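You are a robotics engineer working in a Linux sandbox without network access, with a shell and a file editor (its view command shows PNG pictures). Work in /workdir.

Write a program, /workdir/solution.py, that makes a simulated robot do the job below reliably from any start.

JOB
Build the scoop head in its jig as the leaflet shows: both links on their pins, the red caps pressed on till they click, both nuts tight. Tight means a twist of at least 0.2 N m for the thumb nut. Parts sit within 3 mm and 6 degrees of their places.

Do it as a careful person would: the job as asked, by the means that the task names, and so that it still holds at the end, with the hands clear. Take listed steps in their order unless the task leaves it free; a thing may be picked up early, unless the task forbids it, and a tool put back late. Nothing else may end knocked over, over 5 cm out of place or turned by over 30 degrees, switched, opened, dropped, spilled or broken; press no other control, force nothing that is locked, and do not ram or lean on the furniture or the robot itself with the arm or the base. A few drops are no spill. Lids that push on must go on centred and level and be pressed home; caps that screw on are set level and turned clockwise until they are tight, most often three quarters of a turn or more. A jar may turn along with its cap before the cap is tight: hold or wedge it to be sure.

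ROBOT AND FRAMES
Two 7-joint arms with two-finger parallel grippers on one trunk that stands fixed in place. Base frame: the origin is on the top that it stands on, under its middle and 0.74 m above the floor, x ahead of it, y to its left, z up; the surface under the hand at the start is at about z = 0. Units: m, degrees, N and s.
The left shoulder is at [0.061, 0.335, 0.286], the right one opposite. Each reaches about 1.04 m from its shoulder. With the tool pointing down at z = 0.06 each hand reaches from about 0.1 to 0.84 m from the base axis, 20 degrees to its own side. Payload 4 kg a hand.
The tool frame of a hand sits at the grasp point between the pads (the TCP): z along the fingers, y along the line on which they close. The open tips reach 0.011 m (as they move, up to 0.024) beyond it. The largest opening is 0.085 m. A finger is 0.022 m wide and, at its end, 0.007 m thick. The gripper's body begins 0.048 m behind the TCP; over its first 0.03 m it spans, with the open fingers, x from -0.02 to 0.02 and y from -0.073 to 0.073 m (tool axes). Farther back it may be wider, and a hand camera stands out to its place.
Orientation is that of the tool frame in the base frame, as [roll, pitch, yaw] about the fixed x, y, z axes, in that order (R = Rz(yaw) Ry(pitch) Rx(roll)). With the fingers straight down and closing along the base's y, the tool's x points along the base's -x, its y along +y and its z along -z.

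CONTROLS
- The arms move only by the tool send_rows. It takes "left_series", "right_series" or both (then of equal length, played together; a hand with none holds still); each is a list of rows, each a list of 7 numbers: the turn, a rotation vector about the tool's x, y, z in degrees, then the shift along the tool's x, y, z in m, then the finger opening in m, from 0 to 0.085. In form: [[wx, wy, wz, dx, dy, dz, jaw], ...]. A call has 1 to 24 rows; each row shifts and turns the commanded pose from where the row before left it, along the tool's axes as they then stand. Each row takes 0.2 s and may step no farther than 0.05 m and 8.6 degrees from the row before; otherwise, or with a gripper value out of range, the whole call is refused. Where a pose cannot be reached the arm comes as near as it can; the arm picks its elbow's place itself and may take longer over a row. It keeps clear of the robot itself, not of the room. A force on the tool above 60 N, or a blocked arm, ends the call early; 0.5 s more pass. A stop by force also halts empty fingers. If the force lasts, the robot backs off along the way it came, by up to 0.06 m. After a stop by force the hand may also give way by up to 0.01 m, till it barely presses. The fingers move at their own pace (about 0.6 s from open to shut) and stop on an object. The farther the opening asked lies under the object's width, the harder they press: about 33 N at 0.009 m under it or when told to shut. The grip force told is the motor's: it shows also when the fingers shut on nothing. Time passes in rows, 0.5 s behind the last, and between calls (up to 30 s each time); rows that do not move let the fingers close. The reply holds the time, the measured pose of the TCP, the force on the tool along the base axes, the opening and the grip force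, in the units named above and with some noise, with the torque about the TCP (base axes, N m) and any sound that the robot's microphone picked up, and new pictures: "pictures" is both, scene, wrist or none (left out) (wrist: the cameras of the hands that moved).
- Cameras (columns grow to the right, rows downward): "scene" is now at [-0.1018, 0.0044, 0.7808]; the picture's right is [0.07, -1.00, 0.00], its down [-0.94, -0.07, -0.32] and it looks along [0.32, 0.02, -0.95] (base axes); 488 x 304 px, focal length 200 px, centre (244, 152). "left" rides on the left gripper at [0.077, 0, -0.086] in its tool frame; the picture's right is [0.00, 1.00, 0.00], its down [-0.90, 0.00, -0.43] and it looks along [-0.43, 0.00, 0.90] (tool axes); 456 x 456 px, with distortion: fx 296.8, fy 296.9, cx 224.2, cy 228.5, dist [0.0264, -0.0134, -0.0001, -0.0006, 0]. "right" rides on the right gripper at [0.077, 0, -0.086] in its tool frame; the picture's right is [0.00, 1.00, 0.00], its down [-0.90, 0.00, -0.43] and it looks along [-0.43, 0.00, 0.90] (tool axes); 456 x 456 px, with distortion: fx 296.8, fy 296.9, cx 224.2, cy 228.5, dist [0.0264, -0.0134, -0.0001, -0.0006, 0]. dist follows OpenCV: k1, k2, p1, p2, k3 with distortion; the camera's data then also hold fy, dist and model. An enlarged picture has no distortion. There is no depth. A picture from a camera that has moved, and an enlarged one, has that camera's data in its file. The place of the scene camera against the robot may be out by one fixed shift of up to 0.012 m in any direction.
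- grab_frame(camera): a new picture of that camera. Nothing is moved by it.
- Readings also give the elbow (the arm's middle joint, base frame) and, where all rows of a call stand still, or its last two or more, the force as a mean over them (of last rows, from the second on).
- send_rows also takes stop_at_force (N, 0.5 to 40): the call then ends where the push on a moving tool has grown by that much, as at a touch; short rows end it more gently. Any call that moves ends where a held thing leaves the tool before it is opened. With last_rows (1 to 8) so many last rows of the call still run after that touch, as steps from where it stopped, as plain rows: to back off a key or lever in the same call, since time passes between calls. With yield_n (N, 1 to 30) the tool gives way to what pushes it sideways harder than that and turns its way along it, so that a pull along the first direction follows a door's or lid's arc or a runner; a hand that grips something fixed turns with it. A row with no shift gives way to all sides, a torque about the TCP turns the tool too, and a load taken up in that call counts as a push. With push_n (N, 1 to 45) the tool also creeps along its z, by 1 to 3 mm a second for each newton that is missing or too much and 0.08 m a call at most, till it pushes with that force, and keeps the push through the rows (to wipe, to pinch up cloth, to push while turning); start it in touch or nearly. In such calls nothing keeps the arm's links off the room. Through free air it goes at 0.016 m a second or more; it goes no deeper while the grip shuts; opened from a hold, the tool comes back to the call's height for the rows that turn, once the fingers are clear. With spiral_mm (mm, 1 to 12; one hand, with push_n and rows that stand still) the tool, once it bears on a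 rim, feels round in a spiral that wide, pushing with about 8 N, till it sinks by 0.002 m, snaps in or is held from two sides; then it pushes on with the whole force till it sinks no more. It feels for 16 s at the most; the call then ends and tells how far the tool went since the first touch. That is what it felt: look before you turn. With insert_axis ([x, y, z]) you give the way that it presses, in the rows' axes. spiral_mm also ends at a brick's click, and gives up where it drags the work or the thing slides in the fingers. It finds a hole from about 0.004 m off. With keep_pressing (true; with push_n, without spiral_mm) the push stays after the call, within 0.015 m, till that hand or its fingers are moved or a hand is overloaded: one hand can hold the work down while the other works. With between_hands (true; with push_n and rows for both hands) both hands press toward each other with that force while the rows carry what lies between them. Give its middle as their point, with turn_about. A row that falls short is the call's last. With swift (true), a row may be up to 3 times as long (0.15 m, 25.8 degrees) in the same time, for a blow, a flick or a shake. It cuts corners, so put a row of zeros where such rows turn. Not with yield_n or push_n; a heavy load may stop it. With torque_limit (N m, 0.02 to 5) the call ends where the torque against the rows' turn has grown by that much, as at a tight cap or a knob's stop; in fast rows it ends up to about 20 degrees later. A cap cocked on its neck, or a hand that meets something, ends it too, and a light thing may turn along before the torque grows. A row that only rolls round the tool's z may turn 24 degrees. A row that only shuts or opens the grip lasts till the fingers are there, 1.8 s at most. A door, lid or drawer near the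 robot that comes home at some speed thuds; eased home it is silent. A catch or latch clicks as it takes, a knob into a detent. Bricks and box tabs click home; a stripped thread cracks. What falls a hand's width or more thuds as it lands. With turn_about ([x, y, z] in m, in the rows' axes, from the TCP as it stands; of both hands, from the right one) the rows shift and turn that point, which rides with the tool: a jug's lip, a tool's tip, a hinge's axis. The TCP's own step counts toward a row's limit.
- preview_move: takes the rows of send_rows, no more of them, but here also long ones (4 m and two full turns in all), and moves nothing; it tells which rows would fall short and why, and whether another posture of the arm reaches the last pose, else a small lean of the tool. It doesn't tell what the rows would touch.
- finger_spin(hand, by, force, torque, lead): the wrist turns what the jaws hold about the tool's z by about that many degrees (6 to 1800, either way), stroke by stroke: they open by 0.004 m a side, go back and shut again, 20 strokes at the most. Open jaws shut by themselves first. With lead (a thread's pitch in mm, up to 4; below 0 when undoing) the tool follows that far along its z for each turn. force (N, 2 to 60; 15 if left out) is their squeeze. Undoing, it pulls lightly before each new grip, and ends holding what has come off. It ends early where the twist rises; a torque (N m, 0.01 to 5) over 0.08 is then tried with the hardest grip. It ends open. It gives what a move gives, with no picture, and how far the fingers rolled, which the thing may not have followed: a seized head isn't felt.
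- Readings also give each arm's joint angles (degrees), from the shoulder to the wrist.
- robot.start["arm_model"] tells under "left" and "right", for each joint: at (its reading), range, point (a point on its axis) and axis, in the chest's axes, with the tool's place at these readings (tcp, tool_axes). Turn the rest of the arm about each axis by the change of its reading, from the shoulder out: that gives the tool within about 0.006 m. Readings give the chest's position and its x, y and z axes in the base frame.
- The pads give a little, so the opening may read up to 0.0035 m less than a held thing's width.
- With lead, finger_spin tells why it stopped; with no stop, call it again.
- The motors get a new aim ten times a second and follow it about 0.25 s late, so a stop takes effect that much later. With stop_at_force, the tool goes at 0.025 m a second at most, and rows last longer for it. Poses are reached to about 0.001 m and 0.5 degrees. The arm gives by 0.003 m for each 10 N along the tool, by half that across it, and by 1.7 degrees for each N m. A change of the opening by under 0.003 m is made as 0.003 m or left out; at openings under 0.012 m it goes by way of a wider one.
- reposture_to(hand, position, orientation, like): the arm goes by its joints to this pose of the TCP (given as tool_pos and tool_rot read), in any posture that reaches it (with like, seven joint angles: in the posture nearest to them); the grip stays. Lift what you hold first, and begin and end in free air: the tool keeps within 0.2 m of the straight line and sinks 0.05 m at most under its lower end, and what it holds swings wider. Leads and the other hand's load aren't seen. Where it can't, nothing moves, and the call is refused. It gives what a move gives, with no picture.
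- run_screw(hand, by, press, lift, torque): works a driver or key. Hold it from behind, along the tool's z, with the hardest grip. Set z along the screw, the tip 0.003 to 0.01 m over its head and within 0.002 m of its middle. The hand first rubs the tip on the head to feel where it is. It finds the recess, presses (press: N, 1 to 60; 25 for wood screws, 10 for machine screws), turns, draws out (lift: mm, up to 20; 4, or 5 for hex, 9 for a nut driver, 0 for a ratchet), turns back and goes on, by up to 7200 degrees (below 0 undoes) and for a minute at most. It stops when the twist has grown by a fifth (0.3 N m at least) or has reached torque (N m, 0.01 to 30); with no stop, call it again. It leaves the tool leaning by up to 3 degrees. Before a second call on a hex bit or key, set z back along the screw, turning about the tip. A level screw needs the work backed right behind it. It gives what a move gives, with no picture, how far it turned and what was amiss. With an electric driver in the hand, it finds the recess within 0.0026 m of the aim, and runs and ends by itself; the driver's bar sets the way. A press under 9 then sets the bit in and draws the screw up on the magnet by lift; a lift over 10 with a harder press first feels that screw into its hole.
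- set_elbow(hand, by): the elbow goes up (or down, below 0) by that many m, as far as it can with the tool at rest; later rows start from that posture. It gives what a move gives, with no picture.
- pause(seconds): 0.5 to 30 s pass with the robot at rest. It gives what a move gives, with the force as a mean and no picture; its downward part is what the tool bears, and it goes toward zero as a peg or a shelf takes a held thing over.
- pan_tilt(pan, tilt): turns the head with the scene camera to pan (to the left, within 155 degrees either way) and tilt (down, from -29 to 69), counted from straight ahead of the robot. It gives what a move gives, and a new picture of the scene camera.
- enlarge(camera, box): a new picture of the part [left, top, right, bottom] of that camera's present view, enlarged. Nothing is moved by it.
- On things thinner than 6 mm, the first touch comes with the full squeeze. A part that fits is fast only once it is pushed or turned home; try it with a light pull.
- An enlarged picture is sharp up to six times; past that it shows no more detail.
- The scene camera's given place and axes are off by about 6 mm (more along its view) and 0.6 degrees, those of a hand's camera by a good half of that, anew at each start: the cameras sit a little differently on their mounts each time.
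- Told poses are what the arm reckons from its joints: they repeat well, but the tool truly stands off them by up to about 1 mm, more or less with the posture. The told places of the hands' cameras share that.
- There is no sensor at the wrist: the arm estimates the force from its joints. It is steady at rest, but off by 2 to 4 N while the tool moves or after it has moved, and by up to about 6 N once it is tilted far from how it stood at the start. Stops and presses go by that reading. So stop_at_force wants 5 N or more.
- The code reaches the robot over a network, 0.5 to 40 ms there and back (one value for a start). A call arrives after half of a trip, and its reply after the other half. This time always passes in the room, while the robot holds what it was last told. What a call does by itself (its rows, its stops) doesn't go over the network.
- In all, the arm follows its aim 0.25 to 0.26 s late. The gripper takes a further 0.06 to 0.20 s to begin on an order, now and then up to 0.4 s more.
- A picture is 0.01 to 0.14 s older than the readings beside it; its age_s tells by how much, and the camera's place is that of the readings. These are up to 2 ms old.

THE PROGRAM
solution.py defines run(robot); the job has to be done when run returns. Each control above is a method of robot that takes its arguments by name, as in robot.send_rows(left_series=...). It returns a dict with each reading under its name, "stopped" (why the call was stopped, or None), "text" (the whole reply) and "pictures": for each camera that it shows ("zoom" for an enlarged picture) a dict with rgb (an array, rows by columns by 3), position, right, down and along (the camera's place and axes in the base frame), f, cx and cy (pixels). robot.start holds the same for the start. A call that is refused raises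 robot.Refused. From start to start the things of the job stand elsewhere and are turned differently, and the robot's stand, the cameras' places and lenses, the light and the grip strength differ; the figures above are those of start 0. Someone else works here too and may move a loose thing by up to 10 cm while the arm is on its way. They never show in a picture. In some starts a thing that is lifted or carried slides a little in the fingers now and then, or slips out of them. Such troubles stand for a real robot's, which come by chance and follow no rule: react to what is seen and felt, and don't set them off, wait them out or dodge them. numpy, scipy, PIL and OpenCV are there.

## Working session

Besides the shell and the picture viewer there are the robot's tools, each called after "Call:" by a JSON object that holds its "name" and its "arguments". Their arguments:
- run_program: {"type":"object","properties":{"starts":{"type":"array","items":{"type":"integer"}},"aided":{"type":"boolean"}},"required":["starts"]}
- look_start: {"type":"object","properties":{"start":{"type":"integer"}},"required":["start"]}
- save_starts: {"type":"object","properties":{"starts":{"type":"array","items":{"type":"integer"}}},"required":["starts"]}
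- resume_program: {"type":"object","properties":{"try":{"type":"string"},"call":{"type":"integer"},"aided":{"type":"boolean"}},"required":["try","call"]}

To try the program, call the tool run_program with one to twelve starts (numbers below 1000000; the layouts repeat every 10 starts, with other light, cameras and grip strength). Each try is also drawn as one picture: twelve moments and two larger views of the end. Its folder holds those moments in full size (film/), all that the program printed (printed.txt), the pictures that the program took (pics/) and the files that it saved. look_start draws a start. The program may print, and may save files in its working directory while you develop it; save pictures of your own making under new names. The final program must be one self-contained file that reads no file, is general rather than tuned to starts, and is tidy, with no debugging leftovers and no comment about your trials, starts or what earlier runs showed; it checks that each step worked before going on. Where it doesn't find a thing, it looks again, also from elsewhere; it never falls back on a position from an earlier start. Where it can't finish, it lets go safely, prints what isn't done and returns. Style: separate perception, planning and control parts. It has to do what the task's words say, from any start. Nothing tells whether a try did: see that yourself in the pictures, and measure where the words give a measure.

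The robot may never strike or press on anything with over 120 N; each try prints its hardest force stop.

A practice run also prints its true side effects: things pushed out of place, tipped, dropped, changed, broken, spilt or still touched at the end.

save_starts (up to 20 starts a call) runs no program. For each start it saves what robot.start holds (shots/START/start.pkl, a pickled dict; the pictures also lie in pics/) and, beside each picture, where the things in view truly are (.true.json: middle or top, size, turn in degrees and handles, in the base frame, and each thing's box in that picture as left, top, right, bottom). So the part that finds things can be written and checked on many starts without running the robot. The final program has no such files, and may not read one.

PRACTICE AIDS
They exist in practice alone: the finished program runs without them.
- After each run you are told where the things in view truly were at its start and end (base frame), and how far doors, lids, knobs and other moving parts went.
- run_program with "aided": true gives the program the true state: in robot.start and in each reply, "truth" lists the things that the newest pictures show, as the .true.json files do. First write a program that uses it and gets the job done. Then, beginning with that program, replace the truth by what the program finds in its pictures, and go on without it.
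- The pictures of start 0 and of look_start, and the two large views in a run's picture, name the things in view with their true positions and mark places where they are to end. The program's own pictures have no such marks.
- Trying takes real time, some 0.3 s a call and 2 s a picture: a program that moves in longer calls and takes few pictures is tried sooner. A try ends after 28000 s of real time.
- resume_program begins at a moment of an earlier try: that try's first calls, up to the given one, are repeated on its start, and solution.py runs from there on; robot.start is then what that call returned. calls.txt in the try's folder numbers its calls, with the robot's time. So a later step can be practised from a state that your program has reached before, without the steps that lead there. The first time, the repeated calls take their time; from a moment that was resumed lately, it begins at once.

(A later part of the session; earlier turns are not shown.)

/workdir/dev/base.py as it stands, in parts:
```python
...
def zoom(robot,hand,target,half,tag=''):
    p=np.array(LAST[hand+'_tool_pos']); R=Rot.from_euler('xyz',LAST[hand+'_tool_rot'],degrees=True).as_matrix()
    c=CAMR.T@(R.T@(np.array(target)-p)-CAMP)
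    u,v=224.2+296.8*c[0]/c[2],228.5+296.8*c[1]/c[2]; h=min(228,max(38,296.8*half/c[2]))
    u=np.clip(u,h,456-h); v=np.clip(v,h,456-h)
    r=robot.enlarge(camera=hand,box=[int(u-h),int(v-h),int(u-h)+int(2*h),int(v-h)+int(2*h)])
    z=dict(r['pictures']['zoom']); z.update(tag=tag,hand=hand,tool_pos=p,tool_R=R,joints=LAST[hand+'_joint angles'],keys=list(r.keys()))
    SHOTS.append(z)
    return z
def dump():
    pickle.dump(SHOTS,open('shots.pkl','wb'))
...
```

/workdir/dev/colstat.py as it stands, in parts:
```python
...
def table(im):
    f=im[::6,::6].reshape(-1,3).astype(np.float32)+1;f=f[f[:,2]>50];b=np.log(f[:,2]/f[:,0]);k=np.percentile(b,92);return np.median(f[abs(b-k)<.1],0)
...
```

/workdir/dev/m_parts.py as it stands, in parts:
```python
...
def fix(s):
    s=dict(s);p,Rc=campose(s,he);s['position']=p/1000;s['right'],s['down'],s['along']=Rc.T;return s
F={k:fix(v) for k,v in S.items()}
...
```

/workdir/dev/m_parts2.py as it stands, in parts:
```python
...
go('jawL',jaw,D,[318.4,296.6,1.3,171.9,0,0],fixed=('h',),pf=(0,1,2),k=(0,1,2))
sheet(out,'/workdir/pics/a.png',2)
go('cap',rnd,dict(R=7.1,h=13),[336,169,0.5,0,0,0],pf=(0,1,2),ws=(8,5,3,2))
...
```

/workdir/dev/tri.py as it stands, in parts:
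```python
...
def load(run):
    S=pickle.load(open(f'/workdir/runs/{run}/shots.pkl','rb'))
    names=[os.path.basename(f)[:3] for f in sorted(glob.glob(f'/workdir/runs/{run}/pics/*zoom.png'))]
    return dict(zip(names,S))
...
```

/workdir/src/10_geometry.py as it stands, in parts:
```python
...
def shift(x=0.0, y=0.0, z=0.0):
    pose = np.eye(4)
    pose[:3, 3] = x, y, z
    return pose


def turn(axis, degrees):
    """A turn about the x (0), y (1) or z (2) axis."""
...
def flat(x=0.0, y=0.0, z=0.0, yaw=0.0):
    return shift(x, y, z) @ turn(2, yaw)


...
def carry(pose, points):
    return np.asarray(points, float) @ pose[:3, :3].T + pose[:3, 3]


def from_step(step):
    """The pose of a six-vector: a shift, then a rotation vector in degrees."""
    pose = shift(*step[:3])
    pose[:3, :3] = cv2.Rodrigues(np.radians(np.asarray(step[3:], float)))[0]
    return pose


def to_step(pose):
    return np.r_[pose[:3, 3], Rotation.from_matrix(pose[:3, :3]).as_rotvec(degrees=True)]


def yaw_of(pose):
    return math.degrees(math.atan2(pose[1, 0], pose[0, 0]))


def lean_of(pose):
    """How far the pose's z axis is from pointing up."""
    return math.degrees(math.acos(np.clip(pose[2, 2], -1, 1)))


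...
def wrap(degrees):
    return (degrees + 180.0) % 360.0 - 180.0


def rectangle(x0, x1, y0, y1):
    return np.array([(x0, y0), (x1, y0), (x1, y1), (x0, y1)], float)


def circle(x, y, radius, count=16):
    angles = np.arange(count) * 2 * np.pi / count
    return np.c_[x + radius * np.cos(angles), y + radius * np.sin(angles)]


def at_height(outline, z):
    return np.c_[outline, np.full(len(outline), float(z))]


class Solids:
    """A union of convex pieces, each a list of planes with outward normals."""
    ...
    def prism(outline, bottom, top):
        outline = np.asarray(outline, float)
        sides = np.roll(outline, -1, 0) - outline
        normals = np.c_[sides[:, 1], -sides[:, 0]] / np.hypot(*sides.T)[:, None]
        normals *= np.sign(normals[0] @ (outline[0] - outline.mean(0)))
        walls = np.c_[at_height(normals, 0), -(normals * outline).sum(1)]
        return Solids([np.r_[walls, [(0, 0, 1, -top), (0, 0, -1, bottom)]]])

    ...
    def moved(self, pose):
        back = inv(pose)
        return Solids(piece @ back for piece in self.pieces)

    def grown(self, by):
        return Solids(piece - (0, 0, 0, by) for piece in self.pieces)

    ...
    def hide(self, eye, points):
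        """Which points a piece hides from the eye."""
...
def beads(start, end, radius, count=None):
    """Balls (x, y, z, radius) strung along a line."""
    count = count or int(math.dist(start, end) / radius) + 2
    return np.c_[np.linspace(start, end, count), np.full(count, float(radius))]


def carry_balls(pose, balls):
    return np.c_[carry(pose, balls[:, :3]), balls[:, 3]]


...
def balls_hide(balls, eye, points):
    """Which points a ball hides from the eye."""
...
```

```bash
cd /workdir; cat > src/20_models.py <<'E'
# =============================================================================
# Models of the things and of the robot
# =============================================================================

(BLUE, WOOD, NEUTRAL, PALE, DARK, RED, ORANGE, YELLOW, GREEN, NOT_BLUE, NOT_GREEN,
 BLOCKED) = (1 << bit for bit in range(12))


@dataclass(frozen=True)
class Grip:
    """Where a part is held; the fingers close along the part's y axis."""
    places: tuple       # along the part's x axis, the best first
    top: float          # height of the part where it is held
    depth: float        # how far the fingertips reach down from there
    width: float


class Shape:
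    """A rigid thing: its solid pieces, the edges it shows and its colours.

    Its frame lies on its underside with z up. `symmetry` is the least turn
    about z that leaves it the same, or 0 for a round thing.
    """

    def __init__(self, name, paint, grain, anchor, symmetry=360, grip=None):
        self.name, self.paint, self.grain = name, paint, grain
        self.anchor, self.symmetry, self.grip = np.array(anchor, float), symmetry, grip
        self.solids = Solids()
        self.corners = np.empty((0, 3))
        self.marks, self.mark_paints = np.empty((0, 3)), np.empty(0, int)
        self.edges = np.empty((0, 7))    # point, direction, weight
        self.rods = []

    def __repr__(self):
        return self.name

    def block(self, outline, bottom, top):
        self.solids += Solids.prism(outline, bottom, top)
        self.corners = np.r_[self.corners, at_height(outline, bottom), at_height(outline, top)]

    def mark(self, points, paint=None):
        """Points at which a picture should show a colour."""
        self.marks = np.r_[self.marks, points]
        self.mark_paints = np.r_[self.mark_paints, np.full(len(points), paint or self.paint)]

    def patch(self, x0, x1, y0, y1, z, columns, rows, paint=None):
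        grid = itertools.product(np.linspace(x0, x1, columns), np.linspace(y0, y1, rows), [z])
        self.mark(np.array(list(grid)), paint)

    def line(self, start, end, weight=1.0):
        self.edges = np.r_[self.edges, edge_samples(start, end, self.grain / 2, weight)]

    def rim(self, outline, z, weight=1.0, closed=True):
        points = at_height(outline, z)
        for start, end in list(zip(points, np.roll(points, -1, 0)))[:None if closed else -1]:
            self.line(start, end, weight)

    def arc(self, x, y, radius, z, weight=1.0, first=0, last=360):
        count = max(10, int(radius * math.radians(last - first) / self.grain * 2))
        angles = np.radians(first + (np.arange(count) + 0.5) / count * (last - first))
        c, s, one = np.cos(angles), np.sin(angles), np.ones(count)
        samples = np.c_[x + radius * c, y + radius * s, z * one, -s, c, 0 * one, weight * one]
        self.edges = np.r_[self.edges, samples]

    def rod(self, x, y, radius, bottom, top, weight=1.0, bevel=0.0):
        """An upright cylinder, whose outline depends on the eye."""
        self.block(circle(x, y, radius), bottom, top)
        self.rods.append((x, y, radius, bottom, top - bevel, weight))

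    def edges_from(self, eye):
        found = [self.edges]
        for x, y, radius, bottom, top, weight in self.rods:
            distance = math.hypot(eye[0] - x, eye[1] - y)
            if distance > 1.5 * radius:
                for side in (1, -1):
                    angle = math.atan2(eye[1] - y, eye[0] - x) + side * math.acos(radius / distance)
                    foot = x + radius * math.cos(angle), y + radius * math.sin(angle)
                    found.append(edge_samples((*foot, bottom), (*foot, top), self.grain / 2, weight))
        return np.concatenate(found)

    @cached_property
    def centre(self):
        return (self.corners.min(0) + self.corners.max(0)) / 2

    @cached_property
    def radius(self):
        return float(np.linalg.norm(self.corners - self.centre, axis=1).max())

    @cached_property
    def height(self):
        return float(self.corners[:, 2].max())

    @cached_property
    def balls(self):
        """Small balls that stand in for the thing while it is carried."""
        points = np.r_[self.marks, self.corners[::2]]
        return np.c_[points, np.zeros(len(points))]


def edge_samples(start, end, spacing, weight):
    start, end = np.asarray(start, float), np.asarray(end, float)
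    length = np.linalg.norm(end - start)
    count = max(2, round(length / spacing))
    points = start + np.outer((np.arange(count) + 1) / (count + 1), end - start)
    return np.c_[points, np.tile(np.r_[(end - start) / length, weight], (count, 1))]


PIVOT_Y, PIVOT_TOP = 14.0, 78.0
STUD_XS, STUD_TOP = (-75.0, -125.0), 97.0
PLATE_TOP, BLOCK_TOP, LINK_LEVEL, CAP_LEVEL, COVER_LEVEL, NUT_LEVEL = 21.3, 52.0, 61.0, 69.0, 71.0, 79.0
JAW_PIN, JAW_PIN_TOP = (21.0, 22.0), 57.5
SLIDER_PIN_Y, SLIDER_PIN_TOP, SLIDER_X = 12.0, 17.6, -45.0
LINK_SPAN = 70.25


def make_jig():
    """The origin lies between the pivots; x runs from the studs to the pad."""
    shape = Shape("jig", WOOD, 10, (-30, 0, 15.6))
    board = rectangle(-164.5, 104.4, -65.6, 65.6)
    shape.block(board, 0, 15.6)
    shape.rim(board, 15.6, 0.7)
    shape.rim(rectangle(-125.3, -45, -58.3, -42), 15.7, 3)
    boxes = [(13.8, 95, -45.9, 45.9, 15.6, PLATE_TOP), (-152, 12.9, -26, 26, 15.6, PLATE_TOP),
             (-143.5, -32.6, -19.9, 19.9, PLATE_TOP, BLOCK_TOP),
             (-31, -13.3, 26, 46, 15.6, 24), (-31, -13.3, -46, -26, 15.6, 24)]
    for *sides, bottom, top in boxes:
        shape.block(rectangle(*sides), bottom, top)
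        shape.rim(rectangle(*sides), top)
    for side in (1, -1):
        shape.rod(0, side * PIVOT_Y, 3, PLATE_TOP, PIVOT_TOP, bevel=2)
        shape.rod(42, side * 52.5, 5, 15.6, 37.8, 0.5, bevel=2)
        shape.patch(-145, 85, side * 62, side * 62, 15.6, 12, 1)
    for x in STUD_XS:
        shape.rod(x, 0, 2.95, BLOCK_TOP, STUD_TOP, bevel=2)
    shape.patch(-160, 101, -45, 45, 15.6, 2, 6)
    shape.patch(22, 88, -38, 38, PLATE_TOP, 5, 5, NEUTRAL)
    shape.patch(-135, 0, -12, 12, BLOCK_TOP, 6, 2, NEUTRAL)
    return shape


def make_jaw(side):
    """The jaw for the pivot on that side; the origin is the middle of its hub."""
    top = 39.6
    shape = Shape("left jaw" if side > 0 else "right jaw", DARK | NEUTRAL, 6, (57.2, side * 1.4, top),
                  grip=Grip((-3.0, -5.0), top, 13.0, 18.0))
    mirror = np.array([1, side])
    body = mirror * np.array([(91.5, -13.4), (88.7, 3.7), (78.8, 18.6), (62, 28.6), (42.2, 31.6),
                              (24.1, 30.6), (12, 25.5), (12, -13.4)])
    shape.block(body, 0, top)
    shape.rim(body[:7], top, closed=False)
    shape.rim(body[:7], 0, 0.3, closed=False)
    shape.rim(mirror * rectangle(39.9, 74.5, -9.37, 12.15), top + 0.05, 3)
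    shape.block(rectangle(6, 12, -6, 6), 0, top)
    shape.rod(0, 0, 9, 0, top)
    shape.arc(0, 0, 9, top, 1.5, 50, 310)
    shape.arc(0, 0, 3.2, top, 0.7)
    shape.rod(JAW_PIN[0], side * JAW_PIN[1], 3, top, JAW_PIN_TOP, 0.7, bevel=2)
    shape.patch(42.5, 72, side * -7, side * 9.5, top, 6, 4, YELLOW)
    inside = body * 0.9 + 0.1 * body.mean(0)
    inside = np.r_[inside, (inside + np.roll(inside, 1, 0)) / 2, circle(0, 0, 6.5, 8)]
    shape.mark(at_height(inside, top))
    shape.mark(at_height(inside[::2], 4), shape.paint | YELLOW)
    return shape


def make_bush():
    shape = Shape("bush", YELLOW, 2, (0, 0, 11), 0, Grip((0.0,), 19.0, 14.0, 12.0))
    shape.rod(0, 0, 6, 0, 19)
    shape.arc(0, 0, 6, 19)
    shape.arc(0, 0, 3.2, 19)
    shape.arc(0, 0, 6, 0, 0.3)
    shape.mark(at_height(circle(0, 0, 4.7, 12), 19))
    for z in (3, 10):
        shape.mark(at_height(circle(0, 0, 4.5, 8), z), YELLOW | DARK)
    return shape


def make_slider():
    """The origin lies between the two pins."""
    top = 9.0
    shape = Shape("slider", PALE, 4, (-48, 0, top), grip=Grip((-50.0, -35.0, -70.0), top, 7.0, 26.2))
    outline = [(9, -19.1), (9, 19.1), (-9, 19.1), (-9, 13.1), (-111, 13.1), (-111, -13.1),
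               (-9, -13.1), (-9, -19.1)]
    shape.rim(outline, top)
    shape.rim(outline, 0, 0.3)
    shape.block(rectangle(-9, 9, -19.1, 19.1), 0, top)
    for x0, x1 in ((-12.75, -9), (-62.8, -36.8), (-111, -86.9)):
        shape.block(rectangle(x0, x1, -6.3, 6.3), 0, top)
    for x0, x1 in ((-36.8, -12.75), (-86.9, -62.8)):
        shape.rim(rectangle(x0, x1, -6.3, 6.3), top)
        shape.patch(x0 + 7, x1 - 7, 0, 0, top / 2, 3, 1, BLUE | DARK | WOOD | GREEN)
    for side in (1, -1):
        shape.block(rectangle(-111, -9, side * 6.3, side * 13.1), 0, top)
        shape.rod(0, side * SLIDER_PIN_Y, 3, top, SLIDER_PIN_TOP, 0.5, bevel=1.5)
    shape.patch(-108, -12, -10, 10, top, 12, 2)
    shape.patch(-6, 6, -17, 17, top, 3, 2)
    shape.patch(-6, 6, -16, 16, top, 2, 2)
    shape.patch(-105, 5, 0, 0, top, 3, 1)
    return shape


def make_link():
    top, half = 8.0, LINK_SPAN / 2
    shape = Shape("link", ORANGE, 3, (0, 0, top), 180, Grip((-11.0, 11.0), top, 6.4, 11.4))
    shape.block(rectangle(4 - half, half - 4, -5.7, 5.7), 0, top)
    for side in (1, -1):
        shape.line((5 - half, side * 5.7, top), (half - 5, side * 5.7, top))
        shape.line((5 - half, side * 5.7, 0), (half - 5, side * 5.7, 0), 0.3)
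        shape.block(circle(side * half, 0, 6.8), 0, top)
        shape.arc(side * half, 0, 6.8, top, 1.5, -20 - 90 * side, 200 - 90 * side)
        shape.arc(side * half, 0, 3.3, top, 1.5)
        shape.mark(at_height(circle(side * half, 0, 5, 6), top))
    shape.patch(7 - half, half - 7, -3.8, 3.8, top, 10, 2)
    return shape


def make_cap():
    shape = Shape("cap", RED, 2, (0, 0, 8), 0, Grip((0.0,), 14.5, 11.5, 14.0))
    shape.rod(0, 0, 7, 0, 14.5, bevel=2.5)
    shape.arc(0, 0, 7, 12)
    shape.arc(0, 0, 7, 0, 0.5)
    for z in (2, 7, 12):
        shape.mark(at_height(circle(0, 0, 5, 8), z))
    return shape


def make_cover():
    """The origin lies between the two holes for the pivots."""
    top = 8.0
    shape = Shape("cover", GREEN, 6, (-66, 0, top), grip=Grip((-66.0, -85.0, -100.0), top, 6.4, 45.8))
    outline = rectangle(-140, 7.9, -22.9, 22.9)
    shape.block(outline, 0, top)
    shape.rim(outline, top)
    shape.rim(outline, 0, 0.3)
    for x, y in [(0, PIVOT_Y), (0, -PIVOT_Y)] + [(x, 0) for x in STUD_XS]:
        shape.arc(x, y, 3.6, top, 2)
        shape.mark(at_height(circle(x, y, 1, 3), top), NOT_GREEN)
    shape.patch(-137, 5, -20, 20, top, 12, 2)
    shape.patch(-137, 5, -7, 7, top, 5, 2)
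    return shape


def make_nut():
    shape = Shape("nut", DARK, 3, (0, 0, 13), 0, Grip((0.0,), 18.0, 12.0, 26.5))
    shape.block(circle(0, 0, 7), 0, 7)
    shape.rod(0, 0, 13.1, 7, 18, 0.7, bevel=1)
    shape.arc(0, 0, 13.0, 17.5)
    shape.arc(0, 0, 3.25, 18, 1.5)
    shape.mark(at_height(circle(0, 0, 7, 8), 17))
    for z in (9, 17):
        shape.mark(at_height(circle(0, 0, 11, 12), z))
    return shape


def make_board():
    """The small wooden board that a link lies on."""
    shape = Shape("board", WOOD, 10, (0, 0, 8), 180)
    outline = rectangle(-65, 65, -85, 85)
    shape.block(outline, 0, 8)
    shape.rim(outline, 8)
    shape.patch(-60, 60, -80, 80, 8, 7, 9, WOOD | ORANGE)
    return shape


def make_leaflet():
    """A sheet that leans back along its y axis, with its stand under it."""
    shape = Shape("leaflet", NOT_BLUE, 20, (0, 0, 132))
    profile = [(-96.5, 0), (96.5, 0), (96.5, 265)]
    shape.solids = Solids.prism(profile, -210, 210).moved(turn(2, 90) @ turn(0, 90))
    shape.corners = np.array([(x, y, z) for x in (-210, 210) for y, z in profile], float)
    sheet = np.array([(-210, -96.5, 2), (210, -96.5, 2), (210, 96.5, 265), (-210, 96.5, 265)])
    for start, end in zip(sheet, np.roll(sheet, -1, 0)):
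        shape.line(start, end)
    for up in (0.03, 0.12, 0.25, 0.4, 0.6):
        y, z = 193 * up - 96.5, 265 * up
        shape.patch(-200, 200, y, y, z, 9, 1)
        shape.patch(-222, 222, y, y, z, 2, 1, BLUE)
    shape.patch(-200, 200, -108, -108, 0, 12, 1, BLUE)
    return shape


JIG, BOARD, LEAFLET = make_jig(), make_board(), make_leaflet()
JAWS = {1: make_jaw(1), -1: make_jaw(-1)}
BUSH, SLIDER, LINK, CAP, COVER, NUT = make_bush(), make_slider(), make_link(), make_cap(), make_cover(), make_nut()
PARTS_LIST = {JAWS[1]: 1, JAWS[-1]: 1, BUSH: 2, SLIDER: 1, LINK: 2, CAP: 2, COVER: 1, NUT: 2}


@dataclass(eq=False)
class Thing:
    shape: Shape
    pose: np.ndarray

    @property
    def solids(self):
        return self.shape.solids.moved(self.pose)

    @property
    def centre(self):
        return carry(self.pose, self.shape.centre)


def solids_of(things):
    return sum((thing.solids for thing in things), Solids())


# The camera mast and its foot, in the base frame.
MAST = np.r_[beads((-5, 0, 106), (-165, 0, 740), 21), beads((0, 0, 10), (0, 0, 60), 49),
             beads((-90, 14, 104), (50, 14, 104), 18), beads((-90, -14, 104), (50, -14, 104), 18),
             [(-79, 0, 104, 38)]]
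HEAD = np.array([(-140.0, 0, 780, 80)])

UPPER_ARM, FOREARM, WRIST_TO_TCP = 420.8, 314.3, 309.4
PAD_HALF_WIDTH, WIDEST_OPENING = 11.0, 85.0


def tip_reach(opening):
    """How far the fingertips stand beyond the TCP; they swing on short links."""
    return math.sqrt(57.5 ** 2 - (opening / 2 - 5.5) ** 2) - 33.1


def finger_balls(opening):
    half, tip = opening / 2, tip_reach(opening)
    pad = [(x, half + 3.6, tip - z, 3.6) for x in (-7.4, -2.5, 2.5, 7.4) for z in (3.6, 8.5, 13.5)]
    pad += [(x, half + 5, tip - z, 5) for x in (-6, 0, 6) for z in (19, 25, 31)]
    pad += [(x, half + y, tip, 0) for x in (-PAD_HALF_WIDTH, 0, PAD_HALF_WIDTH) for y in (0, 7)]
    knuckle = 55 + opening / 12, -63 - opening / 3.5
    links = [beads((x, *a), (x, *b), 9) for x in (-7, 7) for a, b in
             (((half + 9, tip - 38), (half + 24, tip - 51)), ((half + 24, tip - 51), knuckle))]
    links += [beads((x, half + 7, tip - 45), (x, 13, -77), 9) for x in (-11, 11)]
    finger = np.concatenate([pad] + links)
    return np.r_[finger, finger * (1, -1, 1, 1)]


# The palm, the camera with its bracket and the wrist, in the tool frame.
PALM = np.r_[beads((0, -22, -70), (0, 22, -70), 22), beads((0, 0, -100), (0, 0, -WRIST_TO_TCP), 45),
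             beads((50, 0, -135), (85, 0, -108), 26)]
E
cat > src/30_perception.py <<'E'
# =============================================================================
# Perception
# =============================================================================

TABLE_TINT = np.array([0.71, 0.87, 1.0], np.float32)


def table_colour(rgb):
    """The colour of the blue table top, which serves as the camera's white balance."""
    pixels = rgb[::4, ::4].reshape(-1, 3).astype(np.float32) + 1
    pixels = pixels[pixels[:, 2] > 0.6 * np.median(pixels[:, 2])]
    blueness = np.log(pixels[:, 2] / pixels[:, 0])
    return np.median(pixels[abs(blueness - np.percentile(blueness, 93)) < 0.1], axis=0)


def colour_flags(rgb, table):
    """For each pixel, the colours that it may be, as bits."""
    image = cv2.GaussianBlur(rgb.astype(np.float32), (0, 0), 0.7) * (TABLE_TINT / table)
    r, g, b = cv2.split(image + np.float32(0.01))
    most, least = np.maximum(np.maximum(r, g), b), np.minimum(np.minimum(r, g), b)
    bluish = (b > 1.19 * r) & (b < 1.85 * r) & (b > 1.03 * g) & (g > 1.05 * r)

    def spread(values):
        small = cv2.resize(values.astype(np.float32), (32, 32), interpolation=cv2.INTER_AREA)
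        return cv2.resize(cv2.GaussianBlur(small, (0, 0), 2), rgb.shape[1::-1])

    sample = bluish & (b > 0.4)
    level = most * (spread(sample) + 0.02) / (spread(sample * b) + 0.02)
    warmth, hue = (r - b) / r, (g - b) / np.maximum(r - b, 1e-3)
    neutral = most - least < 0.17 * most + 0.01
    blue, green = bluish & (level > 0.42), (g > 1.2 * np.maximum(r, b)) & (level > 0.15)
    lit = level > 0.13
    tests = {
        BLUE: blue, NOT_BLUE: ~blue, GREEN: green, NOT_GREEN: ~green,
        NEUTRAL: neutral, PALE: neutral & (level > 0.75),
        DARK: (level < 0.42) & (most - least < 0.13) | neutral & (level < 0.66),
        RED: lit & (g < 0.6 * r) & (warmth > 0.4) & (hue < 0.17),
        ORANGE: lit & (warmth > 0.5) & (hue >= 0.17) & (hue < 0.47),
        YELLOW: lit & (hue < 1.2) & ((warmth > 0.46) & (hue > 0.66) | (warmth > 0.7) & (hue > 0.5)),
        WOOD: (level > 0.3) & (warmth > 0.22) & (warmth < 0.68) & (hue > 0.4) & (hue < 0.72),
    }
    flags = np.zeros(rgb.shape[:2], np.uint16)
    for flag, test in tests.items():
        flags |= test * np.uint16(flag)
    return flags


class View:
    """A picture without distortion, the camera's pose and the robot's parts in front of it."""

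    def __init__(self, rgb, pose, focal, centre, table, robot_balls):
        self.rgb, self.pose, self.focal, self.centre = rgb, pose, focal, np.asarray(centre, float)
        self.table, self.robot_balls = table, robot_balls
        self.size = np.array(rgb.shape[1::-1])

    @property
    def eye(self):
        return self.pose[:3, 3]

    def project(self, points):
        seen = (points - self.eye) @ self.pose[:3, :3]
        return self.centre + self.focal * seen[..., :2] / np.maximum(seen[..., 2:], 1.0)

    def ground(self, pixels, z=0.0):
        """Where the rays through these pixels meet the level z."""
        rays = at_height((np.atleast_2d(pixels) - self.centre) / self.focal, 1) @ self.pose[:3, :3].T
        return self.eye + rays * (z - self.eye[2]) / np.minimum(rays[:, 2:], -1e-3)

    def scale(self, point):
        """Pixels for each millimetre at that point."""
        return self.focal / max(1.0, (point - self.eye) @ self.pose[:3, 2])

    def contains(self, pixels, border=0):
        return ((pixels >= border) & (pixels <= self.size - 1 - border)).all(-1)

    @cached_property
    def flags(self):
        flags = colour_flags(self.rgb, self.table)
        ring = circle(0, 0, 1, 10)
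        for *middle, radius in self.robot_balls:
            ray = middle - self.eye
            distance = np.linalg.norm(ray)
            if ray @ self.pose[:3, 2] > max(1.2 * radius, 0.3 * distance):
                across = np.linalg.svd(ray[None])[2][1:]
                self._block(flags, middle + ring @ across * radius / math.sqrt(1 - (radius / distance) ** 2))
        return flags

    def _block(self, flags, points):
        pixels = np.clip(self.project(points), -2e4, 2e4)
        cv2.fillConvexPoly(flags, cv2.convexHull(np.round(pixels).astype(np.int32)), BLOCKED)

    def blank_out(self, thing, margin):
        """Leaves a known thing out of the search for others."""
        outward = np.sign(thing.shape.corners - thing.shape.centre)
        points = carry(thing.pose, thing.shape.corners + margin * outward)
        points = points[(points - self.eye) @ self.pose[:3, 2] > 5]
        if len(points) > 2:
            self._block(self.flags, points)

    def flags_at(self, points):
        pixels = self.project(points)
        u, v = np.moveaxis(np.clip(np.round(pixels), 0, self.size - 1).astype(int), -1, 0)
        return np.where(self.contains(pixels), self.flags[v, u], BLOCKED)

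    def blobs(self, paint, z):
        """The middle, at height z, and the area of each patch of a colour."""
        mask = (self.flags & paint > 0).astype(np.uint8)
        _, _, stats, middles = cv2.connectedComponentsWithStats(mask)
        big = np.flatnonzero(stats[1:, cv2.CC_STAT_AREA] >= 10) + 1
        return [(point, area / self.scale(point) ** 2) for point, area
                in zip(self.ground(middles[big], z), stats[big, cv2.CC_STAT_AREA])]


# ---- finding things by their colours ----------------------------------------

def colour_scores(view, shape, poses):
    """How well the shape's colours agree with the picture at each pose, from 0 to 1."""
    points = shape.marks @ poses[:, :3, :3].transpose(0, 2, 1) + poses[:, None, :3, 3]
    flags = view.flags_at(points)
    return np.where(flags == BLOCKED, 0.5, flags & shape.mark_paints > 0).mean(1)


def search_colours(view, shape, anchor, span, rest=np.eye(4)):
    """The pose, resting like `rest` with the anchor near that point, whose colours agree best."""
    offset = carry(rest, shape.anchor)[:2]
    upright = lean_of(rest) < 1
    period = shape.symmetry if upright else 360
    step, turn_step = shape.grain, min(20.0, math.degrees(1.5 * shape.grain / shape.radius))

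    def best_of(middle, reach, step, yaws):
        ticks = np.arange(-round(reach / step), round(reach / step) + 1) * step
        places = middle + np.array(list(itertools.product(ticks, ticks)))
        found = []
        for yaw in yaws:
            poses = np.tile(turn(2, yaw) @ shift(*-offset) @ rest, (len(places), 1, 1))
            poses[:, :2, 3] += places
            scores = colour_scores(view, shape, poses)
            place = places[scores >= scores.max() - 1e-9].mean(0)
            found.append((scores.max(), yaw, place))
        return max(found, key=lambda item: item[0])

    _, yaw, place = best_of(anchor[:2], span, step, np.arange(0, period or 1, turn_step))
    guesses = [yaw, yaw + 180] if period == 360 else [yaw]
    nudges = np.array([0, -1, 1, -2, 2, -3, 3] if period else [0]) * turn_step / 3
    _, yaw, place = max((best_of(place, step * 4 / 3, step / 3, guess + nudges) for guess in guesses),
                        key=lambda item: item[0])
    return flat(*place, 0, yaw) @ shift(*-offset) @ rest


def colour_match(view, thing):
    """The share of a thing that is in view, and how surely that share shows it."""
    shape = thing.shape
    flags = view.flags_at(carry(thing.pose, shape.marks))
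    seen = flags != BLOCKED
    if not seen.any():
        return 0.0, 0.0
    inside = (flags & shape.mark_paints > 0)[seen].mean()
    hull = cv2.convexHull(carry(thing.pose, shape.corners)[:, :2].astype(np.float32))[:, 0]
    outward = hull - hull.mean(0)
    outward *= (3 + shape.grain) / np.hypot(*outward.T)[:, None]
    around = at_height(hull + outward, thing.centre[2])
    around = np.r_[around, (around + np.roll(around, 1, 0)) / 2]
    flags = view.flags_at(around[~thing.solids.grown(2).hide(view.eye, around)])
    spill = (flags & shape.paint > 0).mean() if len(flags) else 0.0
    return float(seen.mean()), float(inside - max(0.0, spill - 0.25))


# ---- measuring things by their edges ----------------------------------------

@dataclass
class Fit:
    pose: np.ndarray
    information: np.ndarray     # what the pictures alone tell of a step in the thing's frame
    support: float              # the share of the expected edges that were found


def firmness(*spreads):
    """The information matrix of a pose known to within these shifts and turns."""
    return np.diag(1.0 / np.square(spreads))


def seek_edges(view, pixels, normals, reach):
    """For each pixel the offset along its normal of the likeliest edge, and its contrast."""
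    step = max(0.5, reach / 10)
    ticks = np.arange(-round(reach / step) - 2, round(reach / step) + 3) * step
    low = np.clip(pixels.min(0) - 2 * reach - 6, 0, view.size - 2).astype(int)
    high = np.clip(pixels.max(0) + 2 * reach + 6, 0, view.size).astype(int)
    image = np.sqrt(view.rgb[low[1]:high[1], low[0]:high[0]].astype(np.float32) + 8) * 16
    image = cv2.GaussianBlur(image, (0, 0), max(0.7, 0.9 * step))
    tangents = normals[:, ::-1] * (-1, 1)
    profiles = 0
    for aside in (-3 * step, 0, 3 * step):
        spots = ((pixels - low + aside * tangents)[:, None] + ticks[:, None] * normals[:, None]).astype(np.float32)
        profiles += cv2.remap(image, spots, None, cv2.INTER_CUBIC, borderMode=cv2.BORDER_REPLICATE) / 3
    slopes = np.linalg.norm(profiles[:, 2:] - profiles[:, :-2], axis=2)
    before, here, after = slopes[:, :-2], slopes[:, 1:-1], slopes[:, 2:]
    merit = ((here >= before) & (here > after)) * here * np.exp(-0.5 * (ticks[2:-2] / (0.6 * reach)) ** 2)
    best = np.arange(len(pixels)), merit.argmax(1)
    bend = np.minimum(before[best] - 2 * here[best] + after[best], -1e-6)
    offsets = ticks[2:-2][best[1]] + step * np.clip(0.5 * (before[best] - after[best]) / bend, -1, 1)
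    return offsets, here[best] * (merit[best] > 0)


def match_edges(view, shape, pose, reach, others):
    """Pairs the shape's visible edge samples with edges of the picture."""
    eye = carry(inv(pose), view.eye)
    edges = shape.edges_from(eye)
    edges = edges[~shape.solids.grown(-0.15).hide(eye, edges[:, :3])]
    points = carry(pose, edges[:, :3])
    pixels = view.project(points)
    scale = view.scale(carry(pose, shape.centre))
    along = (view.project(points + 0.1 * edges[:, 3:6] @ pose[:3, :3].T) - pixels) / 0.1
    length = np.hypot(*along.T)
    keep = view.contains(pixels, 4) & (length > 0.2 * scale)
    keep[keep] = ~(others.hide(view.eye, points[keep]) | balls_hide(view.robot_balls, view.eye, points[keep]))
    if keep.sum() < 6:
        return None
    normals = along[keep][:, ::-1] * (-1, 1) / length[keep, None]
    window = max(1.5, reach * scale)
    offsets, contrast = seek_edges(view, pixels[keep], normals, window)
    weights = edges[keep, 6] * np.minimum(length[keep] / scale, 1)
    trust = np.clip((contrast - 2) / 8, 0, 1)
    return dict(view=view, points=edges[keep, :3], normals=normals, weights=weights, trust=trust, scale=scale,
                targets=pixels[keep] + offsets[:, None] * normals, window=window)


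def edge_errors(match, pose):
    """The pixel errors of matched edges, and how they change with a step in the thing's frame."""
    view, normals = match["view"], match["normals"]
    relative = inv(view.pose) @ pose
    seen = carry(relative, match["points"])
    flat_seen = seen[:, :2] / seen[:, 2:]
    errors = ((view.centre + view.focal * flat_seen - match["targets"]) * normals).sum(1)
    pull = (np.c_[normals, -(normals * flat_seen).sum(1)] * view.focal / seen[:, 2:]) @ relative[:3, :3]
    return errors, np.c_[pull, np.radians(np.cross(match["points"], pull))]


def fit_edges(views, shape, guess, prior, reach, others=Solids()):
    """Refines a pose on the edges in some pictures. The guess may be off by `reach`."""
    pose, information, support = guess, np.zeros((6, 6)), 0.0
    others = others.grown(0.3)
    for window in (reach, reach / 2, max(reach / 4, 0.6), 0.6):
        matches = [match for view in views if (match := match_edges(view, shape, pose, window, others))]
        if not matches:
            return Fit(guess, np.zeros((6, 6)), 0.0)
        for _ in range(4):
            information, gradient, found, expected = np.zeros((6, 6)), np.zeros(6), 0.0, 0.0
            for match in matches:
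                errors, slopes = edge_errors(match, pose)
                noise = math.hypot(0.4, 0.12 * match["scale"])
                agreement = match["trust"] / (1 + (errors / max(noise, match["window"] / 4)) ** 2)
                weights = match["weights"] * agreement / noise ** 2 * min(1.0, 30 / match["weights"].sum())
                information += slopes.T @ (slopes * weights[:, None])
                gradient += slopes.T @ (errors * weights)
                found += match["weights"] @ ((abs(errors) < 2 * noise) & (match["trust"] > 0.15))
                expected += match["weights"].sum()
            pose = pose @ from_step(-np.linalg.solve(information + prior,
                                                     gradient + prior @ to_step(inv(guess) @ pose)))
            support = found / expected
    return Fit(pose, information, support)


# ---- the table and what stands on it ----------------------------------------

@dataclass
class Table:
    pose: np.ndarray
    half: np.ndarray

    def inset(self, points):
        """How far inside the edge of the top the points are."""
        return (self.half - abs(carry(inv(self.pose), points)[..., :2])).min(-1)

    def grid(self, spacing):
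        xs, ys = (np.arange(spacing / 2 - half, half, spacing) for half in self.half)
        return carry(self.pose, at_height(np.array(list(itertools.product(xs, ys))), 0))


def find_table(view):
    mask = cv2.morphologyEx((view.flags & BLUE > 0).astype(np.uint8), cv2.MORPH_OPEN, np.ones((9, 9)))
    outlines = cv2.findContours(mask, cv2.RETR_EXTERNAL, cv2.CHAIN_APPROX_SIMPLE)[0]
    largest = max(map(cv2.contourArea, outlines))
    pixels = np.concatenate([line[:, 0] for line in outlines if cv2.contourArea(line) > 0.04 * largest])
    hull = cv2.approxPolyDP(cv2.convexHull(pixels), 4, True)[:, 0]
    corners = view.ground(hull)[:, :2]
    sides = np.roll(corners, -1, 0) - corners
    weights = (sides ** 2).sum(1) * view.contains((hull + np.roll(hull, -1, 0)) / 2, 10)
    angles = np.degrees(np.arctan2(sides[:, 1], sides[:, 0]))
    offsets = wrap(4 * (angles - angles[:, None])) / 4
    votes = weights * (abs(offsets) < 3)
    best = votes.sum(1).argmax()
    axes = turn(2, angles[best] + np.average(offsets[best], weights=votes[best]))
    low, high = (pick(corners @ axes[:2, :2], axis=0) for pick in (np.min, np.max))
    return Table(axes @ shift(*(low + high) / 2), (high - low) / 2)


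def find_leaflet(view, table):
    places = table.grid(20)
    places = places[table.inset(places) > 70]
    best_score, best = 0.0, None
    for yaw in range(0, 360, 4):
        poses = np.tile(turn(2, yaw), (len(places), 1, 1))
        poses[:, :3, 3] = places
        feet = places[:, None] + carry(poses[0], LEAFLET.corners * (1, 1, 0)) - places[0]
        facing = (view.eye - places) @ poses[0, :3, 1] < 0
        poses = poses[(table.inset(feet).min(1) > -40) & facing]
        if len(poses):
            scores = colour_scores(view, LEAFLET, poses)
            if scores.max() > best_score:
                best_score, best = scores.max(), poses[scores.argmax()]
    if best_score < 0.7:
        return None
    return Thing(LEAFLET, fit_edges([view], LEAFLET, best, firmness(20, 20, 5, 1, 1, 4), 20).pose)


# The colour that gives each kind of thing away, and the range of its patch's area.
CLUES = {JIG: (WOOD, 1500, 30000), BOARD: (WOOD, 4000, 30000), COVER: (GREEN, 1200, 12000),
         JAWS[1]: (YELLOW, 200, 1100), JAWS[-1]: (YELLOW, 200, 1100), SLIDER: (PALE, 700, 7000),
         LINK: (ORANGE, 120, 2200), CAP: (RED, 50, 500), BUSH: (YELLOW, 25, 400), NUT: (DARK, 250, 1500)}


def find_things(view, shapes, table, known=()):
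    """The things of these kinds that a picture shows, with how sure each is."""
    found = []
    for shape in shapes:
        paint, least, most = CLUES[shape]
        for point, area in view.blobs(paint, shape.anchor[2]):
            if not least < area < most or table.inset(point) < -20:
                continue
            level = 15.0 if shape is LINK else 0.0
            if any(thing.shape in (BOARD, COVER) and thing.shape is not shape
                   and thing.solids.distance([(*point[:2], 4)])[0] < 0 for thing in [*known, *dict(found)]):
                level = max(level, 8.0)
            point = view.ground(view.project(point), shape.anchor[2] + level)[0]
            pose = search_colours(view, shape, point, 0.4 * shape.radius, shift(z=level))
            thing = Thing(shape, pose)
            share, sureness = colour_match(view, thing)
            if share > 0.3 and sureness > 0.72:
                found.append((thing, sureness * (0.8 + 0.2 * share)))
    kept = []
    for thing, sureness in sorted(found, key=lambda item: -item[1] - item[0].shape.radius / 400):
        if not any(overlap(thing, other) for other, _ in kept):
            kept.append((thing, sureness))
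    return kept


def overlap(a, b):
    """Whether two findings claim the same place. Small parts may lie on flat ones."""
    small, large = sorted((a, b), key=lambda thing: thing.shape.radius)
    if large.shape in (BOARD, COVER) and small.shape is not large.shape:
        return False
    return large.solids.distance([small.centre])[0] < 3
E
cat > dev/build.py <<'E'
import glob,sys
def source(hook=None):
    s='\n\n'.join(open(f).read().rstrip('\n')+'\n' for f in sorted(glob.glob('/workdir/src/*.py')))
    if hook: s+='\n\n'+'\n'.join(open(f'/workdir/dev/{h}.py').read() for h in hook)
    return s
if __name__=='__main__':
    open('/workdir/solution.py','w').write(source(sys.argv[1:]))
    open('/workdir/dev/sol.py','w').write(source())
E
python3 dev/build.py
```

```text
(no output)
```

```bash
cd /workdir; cat > src/40_kinematics.py <<'E'
# =============================================================================
# Planning
# =============================================================================

DOWN = turn(0, 180)     # the tool pointing down, its camera toward +x


class ArmModel:
    """An arm's joints and outline, good to about a centimetre."""

    def __init__(self, name, shoulder):
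        self.name, self.shoulder = name, np.asarray(shoulder, float)
        self.sign = 1 if name == "right" else -1
        foot = self.shoulder * (1, 1, 0)
        self.column = np.r_[beads(foot, foot + (0, 0, 200), 50, 8), beads(foot - (30, 0, 0), foot - (30, 0, -80), 36),
                            [(*self.shoulder, 70)]]

    def frames(self, joints):
        """The elbow's place and the tool's pose."""
        q, s = joints, self.sign
        elbow = shift(*self.shoulder) @ turn(2, s * q[0]) @ turn(1, q[1]) @ shift(z=UPPER_ARM)
        wrist = elbow @ turn(2, -s * q[2]) @ turn(1, q[3]) @ shift(z=FOREARM)
        tool = wrist @ turn(2, -s * q[4]) @ turn(1, q[5]) @ turn(2, 180 - s * q[6]) @ shift(z=WRIST_TO_TCP)
        return elbow[:3, 3], tool

    def posture(self, tool):
        """The joint angles, with the elbow on top, that give this pose; None beyond the arm's length."""
        x, y, z = tool[:3, 3] - WRIST_TO_TCP * tool[:3, 2] - self.shoulder
        span = math.sqrt(x * x + y * y + z * z)
        if not 130 < span < UPPER_ARM + FOREARM:
            return None
        azimuth = math.degrees(math.atan2(y, x))
        lift = math.acos((UPPER_ARM ** 2 + span ** 2 - FOREARM ** 2) / (2 * UPPER_ARM * span))
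        upper = math.degrees(math.atan2(math.hypot(x, y), z) - lift)
        bend = math.degrees(math.acos((span ** 2 - UPPER_ARM ** 2 - FOREARM ** 2) / (2 * UPPER_ARM * FOREARM)))
        w = turn(1, -upper - bend) @ turn(2, -azimuth) @ tool @ turn(2, 180)
        wrist = np.degrees([math.atan2(w[1, 2], w[0, 2]), math.acos(np.clip(w[2, 2], -1, 1)),
                            math.atan2(w[2, 1], -w[2, 0])])
        s = self.sign
        return np.array([s * azimuth, upper, 0.0, bend, -s * wrist[0], wrist[1], -s * wrist[2]])

    def slack(self, tool):
        """By how many degrees the joint nearest its end could still turn."""
        q = self.posture(tool)
        if q is None:
            return -180.0
        return float(min(170 - abs(q[0]), q[1] + 25, q[3] - 14, 145 - q[3] + 3, 170 - abs(q[4]),
                         q[5] - 8, 117 - q[5], 168 - abs(q[6])))

    def limb_balls(self, tool, elbow=None):
        """The upper arm and the forearm."""
        if elbow is None:
            elbow = self.frames(self.posture(tool))[0]
        wrist = tool[:3, 3] - WRIST_TO_TCP * tool[:3, 2]
        return np.r_[beads(self.shoulder, elbow, 56, 9)[1:], [(*elbow, 68)], beads(elbow, wrist, 52, 7)]

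    def to_polar(self, tool):
        """The wrist's bearing and radius, the TCP's height, the tool's lean (two values) and spin."""
        x, y, _ = tool[:3, 3] - WRIST_TO_TCP * tool[:3, 2] - self.shoulder
        bearing = math.degrees(math.atan2(y, x))
        local = turn(2, -bearing) @ tool @ DOWN
        axis = np.array([-local[1, 2], local[0, 2]])
        lean = axis / max(np.hypot(*axis), 1e-9) * lean_of(local)
        spin = yaw_of(from_step([0, 0, 0, *-lean, 0]) @ local)
        return np.array([bearing, math.hypot(x, y), tool[2, 3], *lean, spin])

    def from_polar(self, polar):
        bearing, radius, height, *lean, spin = polar
        tool = (shift(*self.shoulder) @ turn(2, bearing) @ shift(radius) @ from_step([0, 0, 0, *lean, 0])
                @ turn(2, spin) @ DOWN @ shift(z=WRIST_TO_TCP))
        tool[2, 3] = height
        return tool


def hand_balls(opening):
    return np.r_[finger_balls(opening), PALM]
E
python3 dev/build.py
cat > dev/off.py <<'E'
"""offline helpers"""
import pickle,sys,time,numpy as np,cv2
sys.path.insert(0,'/workdir/dev')
from sol import *
np.set_printoptions(precision=1,suppress=True,linewidth=200,legacy='1.25')
def tool_of(r,h):
    T=shift(*np.array(r[h+'_tool_pos'])*1000);T[:3,:3]=Rotation.from_euler('xyz',r[h+'_tool_rot'],degrees=True).as_matrix();return T
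def cam_of(p):
    T=shift(*np.array(p['position'])*1000);U,_,V=np.linalg.svd(np.array([p['right'],p['down'],p['along']]).T);T[:3,:3]=U@V;return T
ARMS={h:ArmModel(h,(60,y,286)) for h,y in(('left',330),('right',-330))}
def robot_balls(st):
    b=[MAST]
    for h,a in ARMS.items():
        T=tool_of(st,h);b+=[a.column,a.limb_balls(T,np.array(st[h+'_elbow'])*1000),carry_balls(T,hand_balls(st[h+'_width']*1000))]
    return np.concatenate(b)
def mosaic(s):
    st,t=pickle.load(open(f'/workdir/runs/011_start{s}/tiles.pkl','rb'))
    im=np.vstack([np.hstack([z['rgb'] for z in t[4*r:4*r+4]]) for r in range(4)])
    return st,View(im,cam_of(t[0]),t[0]['f'],(t[0]['cx']-.5,t[0]['cy']-.5),table_colour(im),robot_balls(st)+(0,0,0,8))
PAL=[(BLUE,(60,90,140)),(NEUTRAL,(130,130,130)),(WOOD,(170,130,80)),(PALE,(230,230,230)),(DARK,(20,20,20)),(GREEN,(0,200,0)),(ORANGE,(255,120,0)),(RED,(255,0,0)),(YELLOW,(255,255,0)),(BLOCKED,(90,0,90))]
def flagpic(v):
    o=np.zeros(v.rgb.shape,np.uint8);o[:]=(0,255,255)
    for f,c in PAL:o[v.flags&f>0]=c
    return o
def draw(v,things,im=None,k=1,col=(255,0,255),label=True):
    if im is None:
        im=cv2.resize(v.rgb,None,fx=k,fy=k,interpolation=cv2.INTER_CUBIC);im=(255*(im/255.)**.7).astype(np.uint8)
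    for t in things:
        eye=carry(inv(t.pose),v.eye);e=t.shape.edges_from(eye);e=e[~t.shape.solids.grown(-.15).hide(eye,e[:,:3])]
        for u in v.project(carry(t.pose,e[:,:3])):
            if abs(u).max()<4000: cv2.circle(im,(int(((u[0]+.5)*k-.5)*16),int(((u[1]+.5)*k-.5)*16)),16,col,-1,cv2.LINE_AA,4)
        u=v.project(t.centre)*k
        if label and abs(u).max()<4000: cv2.putText(im,t.shape.name,(int(u[0])+12,int(u[1])-12),0,.5,(255,255,0),1)
    return im
def sheet(ims,out='/workdir/pics/a.png',c=2,w=None):
    ims=[cv2.resize(i,(w,int(w*i.shape[0]/i.shape[1])),interpolation=cv2.INTER_AREA) if w else i for i in ims]
    H=max(i.shape[0] for i in ims);W=max(i.shape[1] for i in ims)
    ims=[np.pad(i,((0,H-i.shape[0]),(0,W-i.shape[1]),(0,0))) for i in ims]
    while len(ims)%c: ims.append(ims[0]*0)
    cv2.imwrite(out,np.vstack([np.hstack(ims[i:i+c]) for i in range(0,len(ims),c)])[...,::-1])
E
cat > dev/t_scene.py <<'E'
from off import *
import json
ims=[];fl=[];out={}
for s in range(10,20):
    t0=time.time();st,v=mosaic(s);tb=find_table(v);t1=time.time();lf=find_leaflet(v,tb);t2=time.time()
    fl.append(flagpic(v))
    if lf: v.blank_out(lf,10)
    F=find_things(v,CLUES,tb);t3=time.time()
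    tr=[x for x in json.load(open(f'/workdir/shots/{s}/pics/000_scene.true.json'))['things'] if 'leaflet' in x['name']]
    print(s,'table',tb.pose[:2,3],round(yaw_of(tb.pose),1),tb.half*2,'leaf',lf and (lf.pose[:2,3],round(yaw_of(lf.pose),1)),tr and (tr[0]['centre'][:2],tr[0]['yaw']),np.diff([t0,t1,t2,t3]))
    print('   ',' '.join(f'{t.shape.name}:{q:.2f}' for t,q in F))
    im=draw(v,[t for t,_ in F]+([lf] if lf else []))
    cv2.polylines(im,[v.project(carry(tb.pose,at_height(rectangle(-1,1,-1,1)*tb.half,0))).astype(np.int32)],True,(255,0,0),2)
    ims.append(im);out[s]=(tb,lf,F)
sheet(ims[:4],w=976);sheet(ims[4:],'/workdir/pics/b.png',w=976);sheet(fl[:4],'/workdir/pics/c.png',w=976)
pickle.dump({s:((tb.pose,tb.half),lf.pose,[(t.shape.name,t.pose) for t,_ in F]) for s,(tb,lf,F) in out.items()},open('/workdir/dev/scenes.pkl','wb'))
E
cd dev; python3 t_scene.py
```

```text
10 table [313.4  85.5] -91.0 [1218.9  808.7] leaf (array([563.1,  74.9]), -95.1) ([0.559, 0.092], -94.0) [0.3 0.4 0.8]
    jig:1.00 board:1.00 left jaw:1.00 right jaw:1.00 slider:0.98 link:1.00 cover:0.89 nut:1.00 nut:1.00 cap:1.00 cap:1.00 slider:0.84 nut:0.94 bush:0.93
11 table [ 318.7 -199.1] -179.6 [ 814.3 1227.2] leaf (array([ 562. , -208.9]), -92.5) ([0.554, -0.211], -93.0) [0.2 0.4 0.6]
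    jig:1.00 board:1.00 right jaw:1.00 left jaw:0.98 slider:0.98 link:1.00 nut:1.00 cap:1.00 nut:0.88 nut:0.81 bush:0.79
12 table [273.   65.2] -44.7 [ 804.2 1217.8] leaf (array([509.3, -45.9]), -128.5) ([0.514, -0.047], -131.0) [0.1 0.4 0.6]
    jig:0.97 board:1.00 board:0.90 left jaw:1.00 right jaw:1.00 cover:0.94 slider:0.98 link:1.00 nut:1.00 nut:1.00 cap:1.00 bush:0.96 bush:0.89
13 table [377.7  -4.3] -90.0 [ 787.4 1186.5] leaf (array([431. , 224.4]), -0.5) ([0.436, 0.238], -1.0) [0.1 0.3 0.7]
    jig:0.92 board:1.00 board:0.98 slider:1.00 link:1.00 link:1.00 nut:1.00 nut:1.00 cap:1.00 cover:0.78 nut:0.84 cap:0.83 bush:0.79 nut:0.75 bush:0.75
14 table [ 292.7 -102.5] 90.8 [1217.8  801.5] leaf (array([512.3,  15.9]), -81.3) ([0.526, 0.019], -82.0) [0.1 0.3 0.7]
    jig:1.00 board:0.97 slider:1.00 right jaw:0.97 link:1.00 left jaw:0.93 nut:1.00 cap:1.00 cap:1.00 cover:0.77 bush:0.86
15 table [ 318.2 -201.2] -180.0 [ 812.2 1226. ] leaf (array([ 532.4, -144.3]), -99.6) ([0.528, -0.14], -98.0) [0.2 0.5 0.9]
    jig:1.00 board:0.97 slider:1.00 right jaw:1.00 link:1.00 cover:0.87 nut:1.00 cap:1.00 cap:1.00 nut:0.93 slider:0.79 nut:0.80
16 table [ 338.5 -118.7] 134.8 [1205.3  798.4] leaf (array([535.8,  -1.5]), -33.7) ([0.553, -0.012], -34.0) [0.1 0.5 0.9]
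    jig:1.00 board:1.00 board:1.00 slider:0.99 link:1.00 link:1.00 right jaw:0.93 left jaw:0.89 nut:1.00 nut:1.00 cap:1.00 cap:0.96 nut:0.91 cover:0.73 bush:0.86 bush:0.82 nut:0.73
17 table [ 311.8 -187.2] 90.0 [1210.4  804.1] leaf (array([ 545.3, -144.9]), -89.6) ([0.539, -0.148], -90.0) [0.1 0.5 0.6]
    jig:1.00 board:1.00 right jaw:1.00 link:1.00 slider:0.92 nut:1.00 cap:1.00 cap:1.00 bush:0.96 cover:0.75 nut:0.89
18 table [292.9 -83.6] 89.9 [1212.2  797.4] leaf (array([ 538.7, -159. ]), -90.2) ([0.549, -0.17], -90.0) [0.2 0.4 0.7]
    jig:1.00 board:1.00 slider:1.00 left jaw:1.00 right jaw:0.98 link:1.00 nut:1.00 nut:1.00 cap:1.00 cap:1.00 slider:0.83 cover:0.76 bush:0.86
19 table [302.5 103.6] -0.0 [ 802.3 1213.6] leaf (array([561.4,  97.3]), -83.7) ([0.565, 0.1], -84.0) [0.2 0.4 0.8]
    jig:1.00 board:0.98 slider:1.00 link:1.00 right jaw:0.94 left jaw:0.92 nut:1.00 nut:1.00 cap:1.00 cap:1.00 cover:0.78
```

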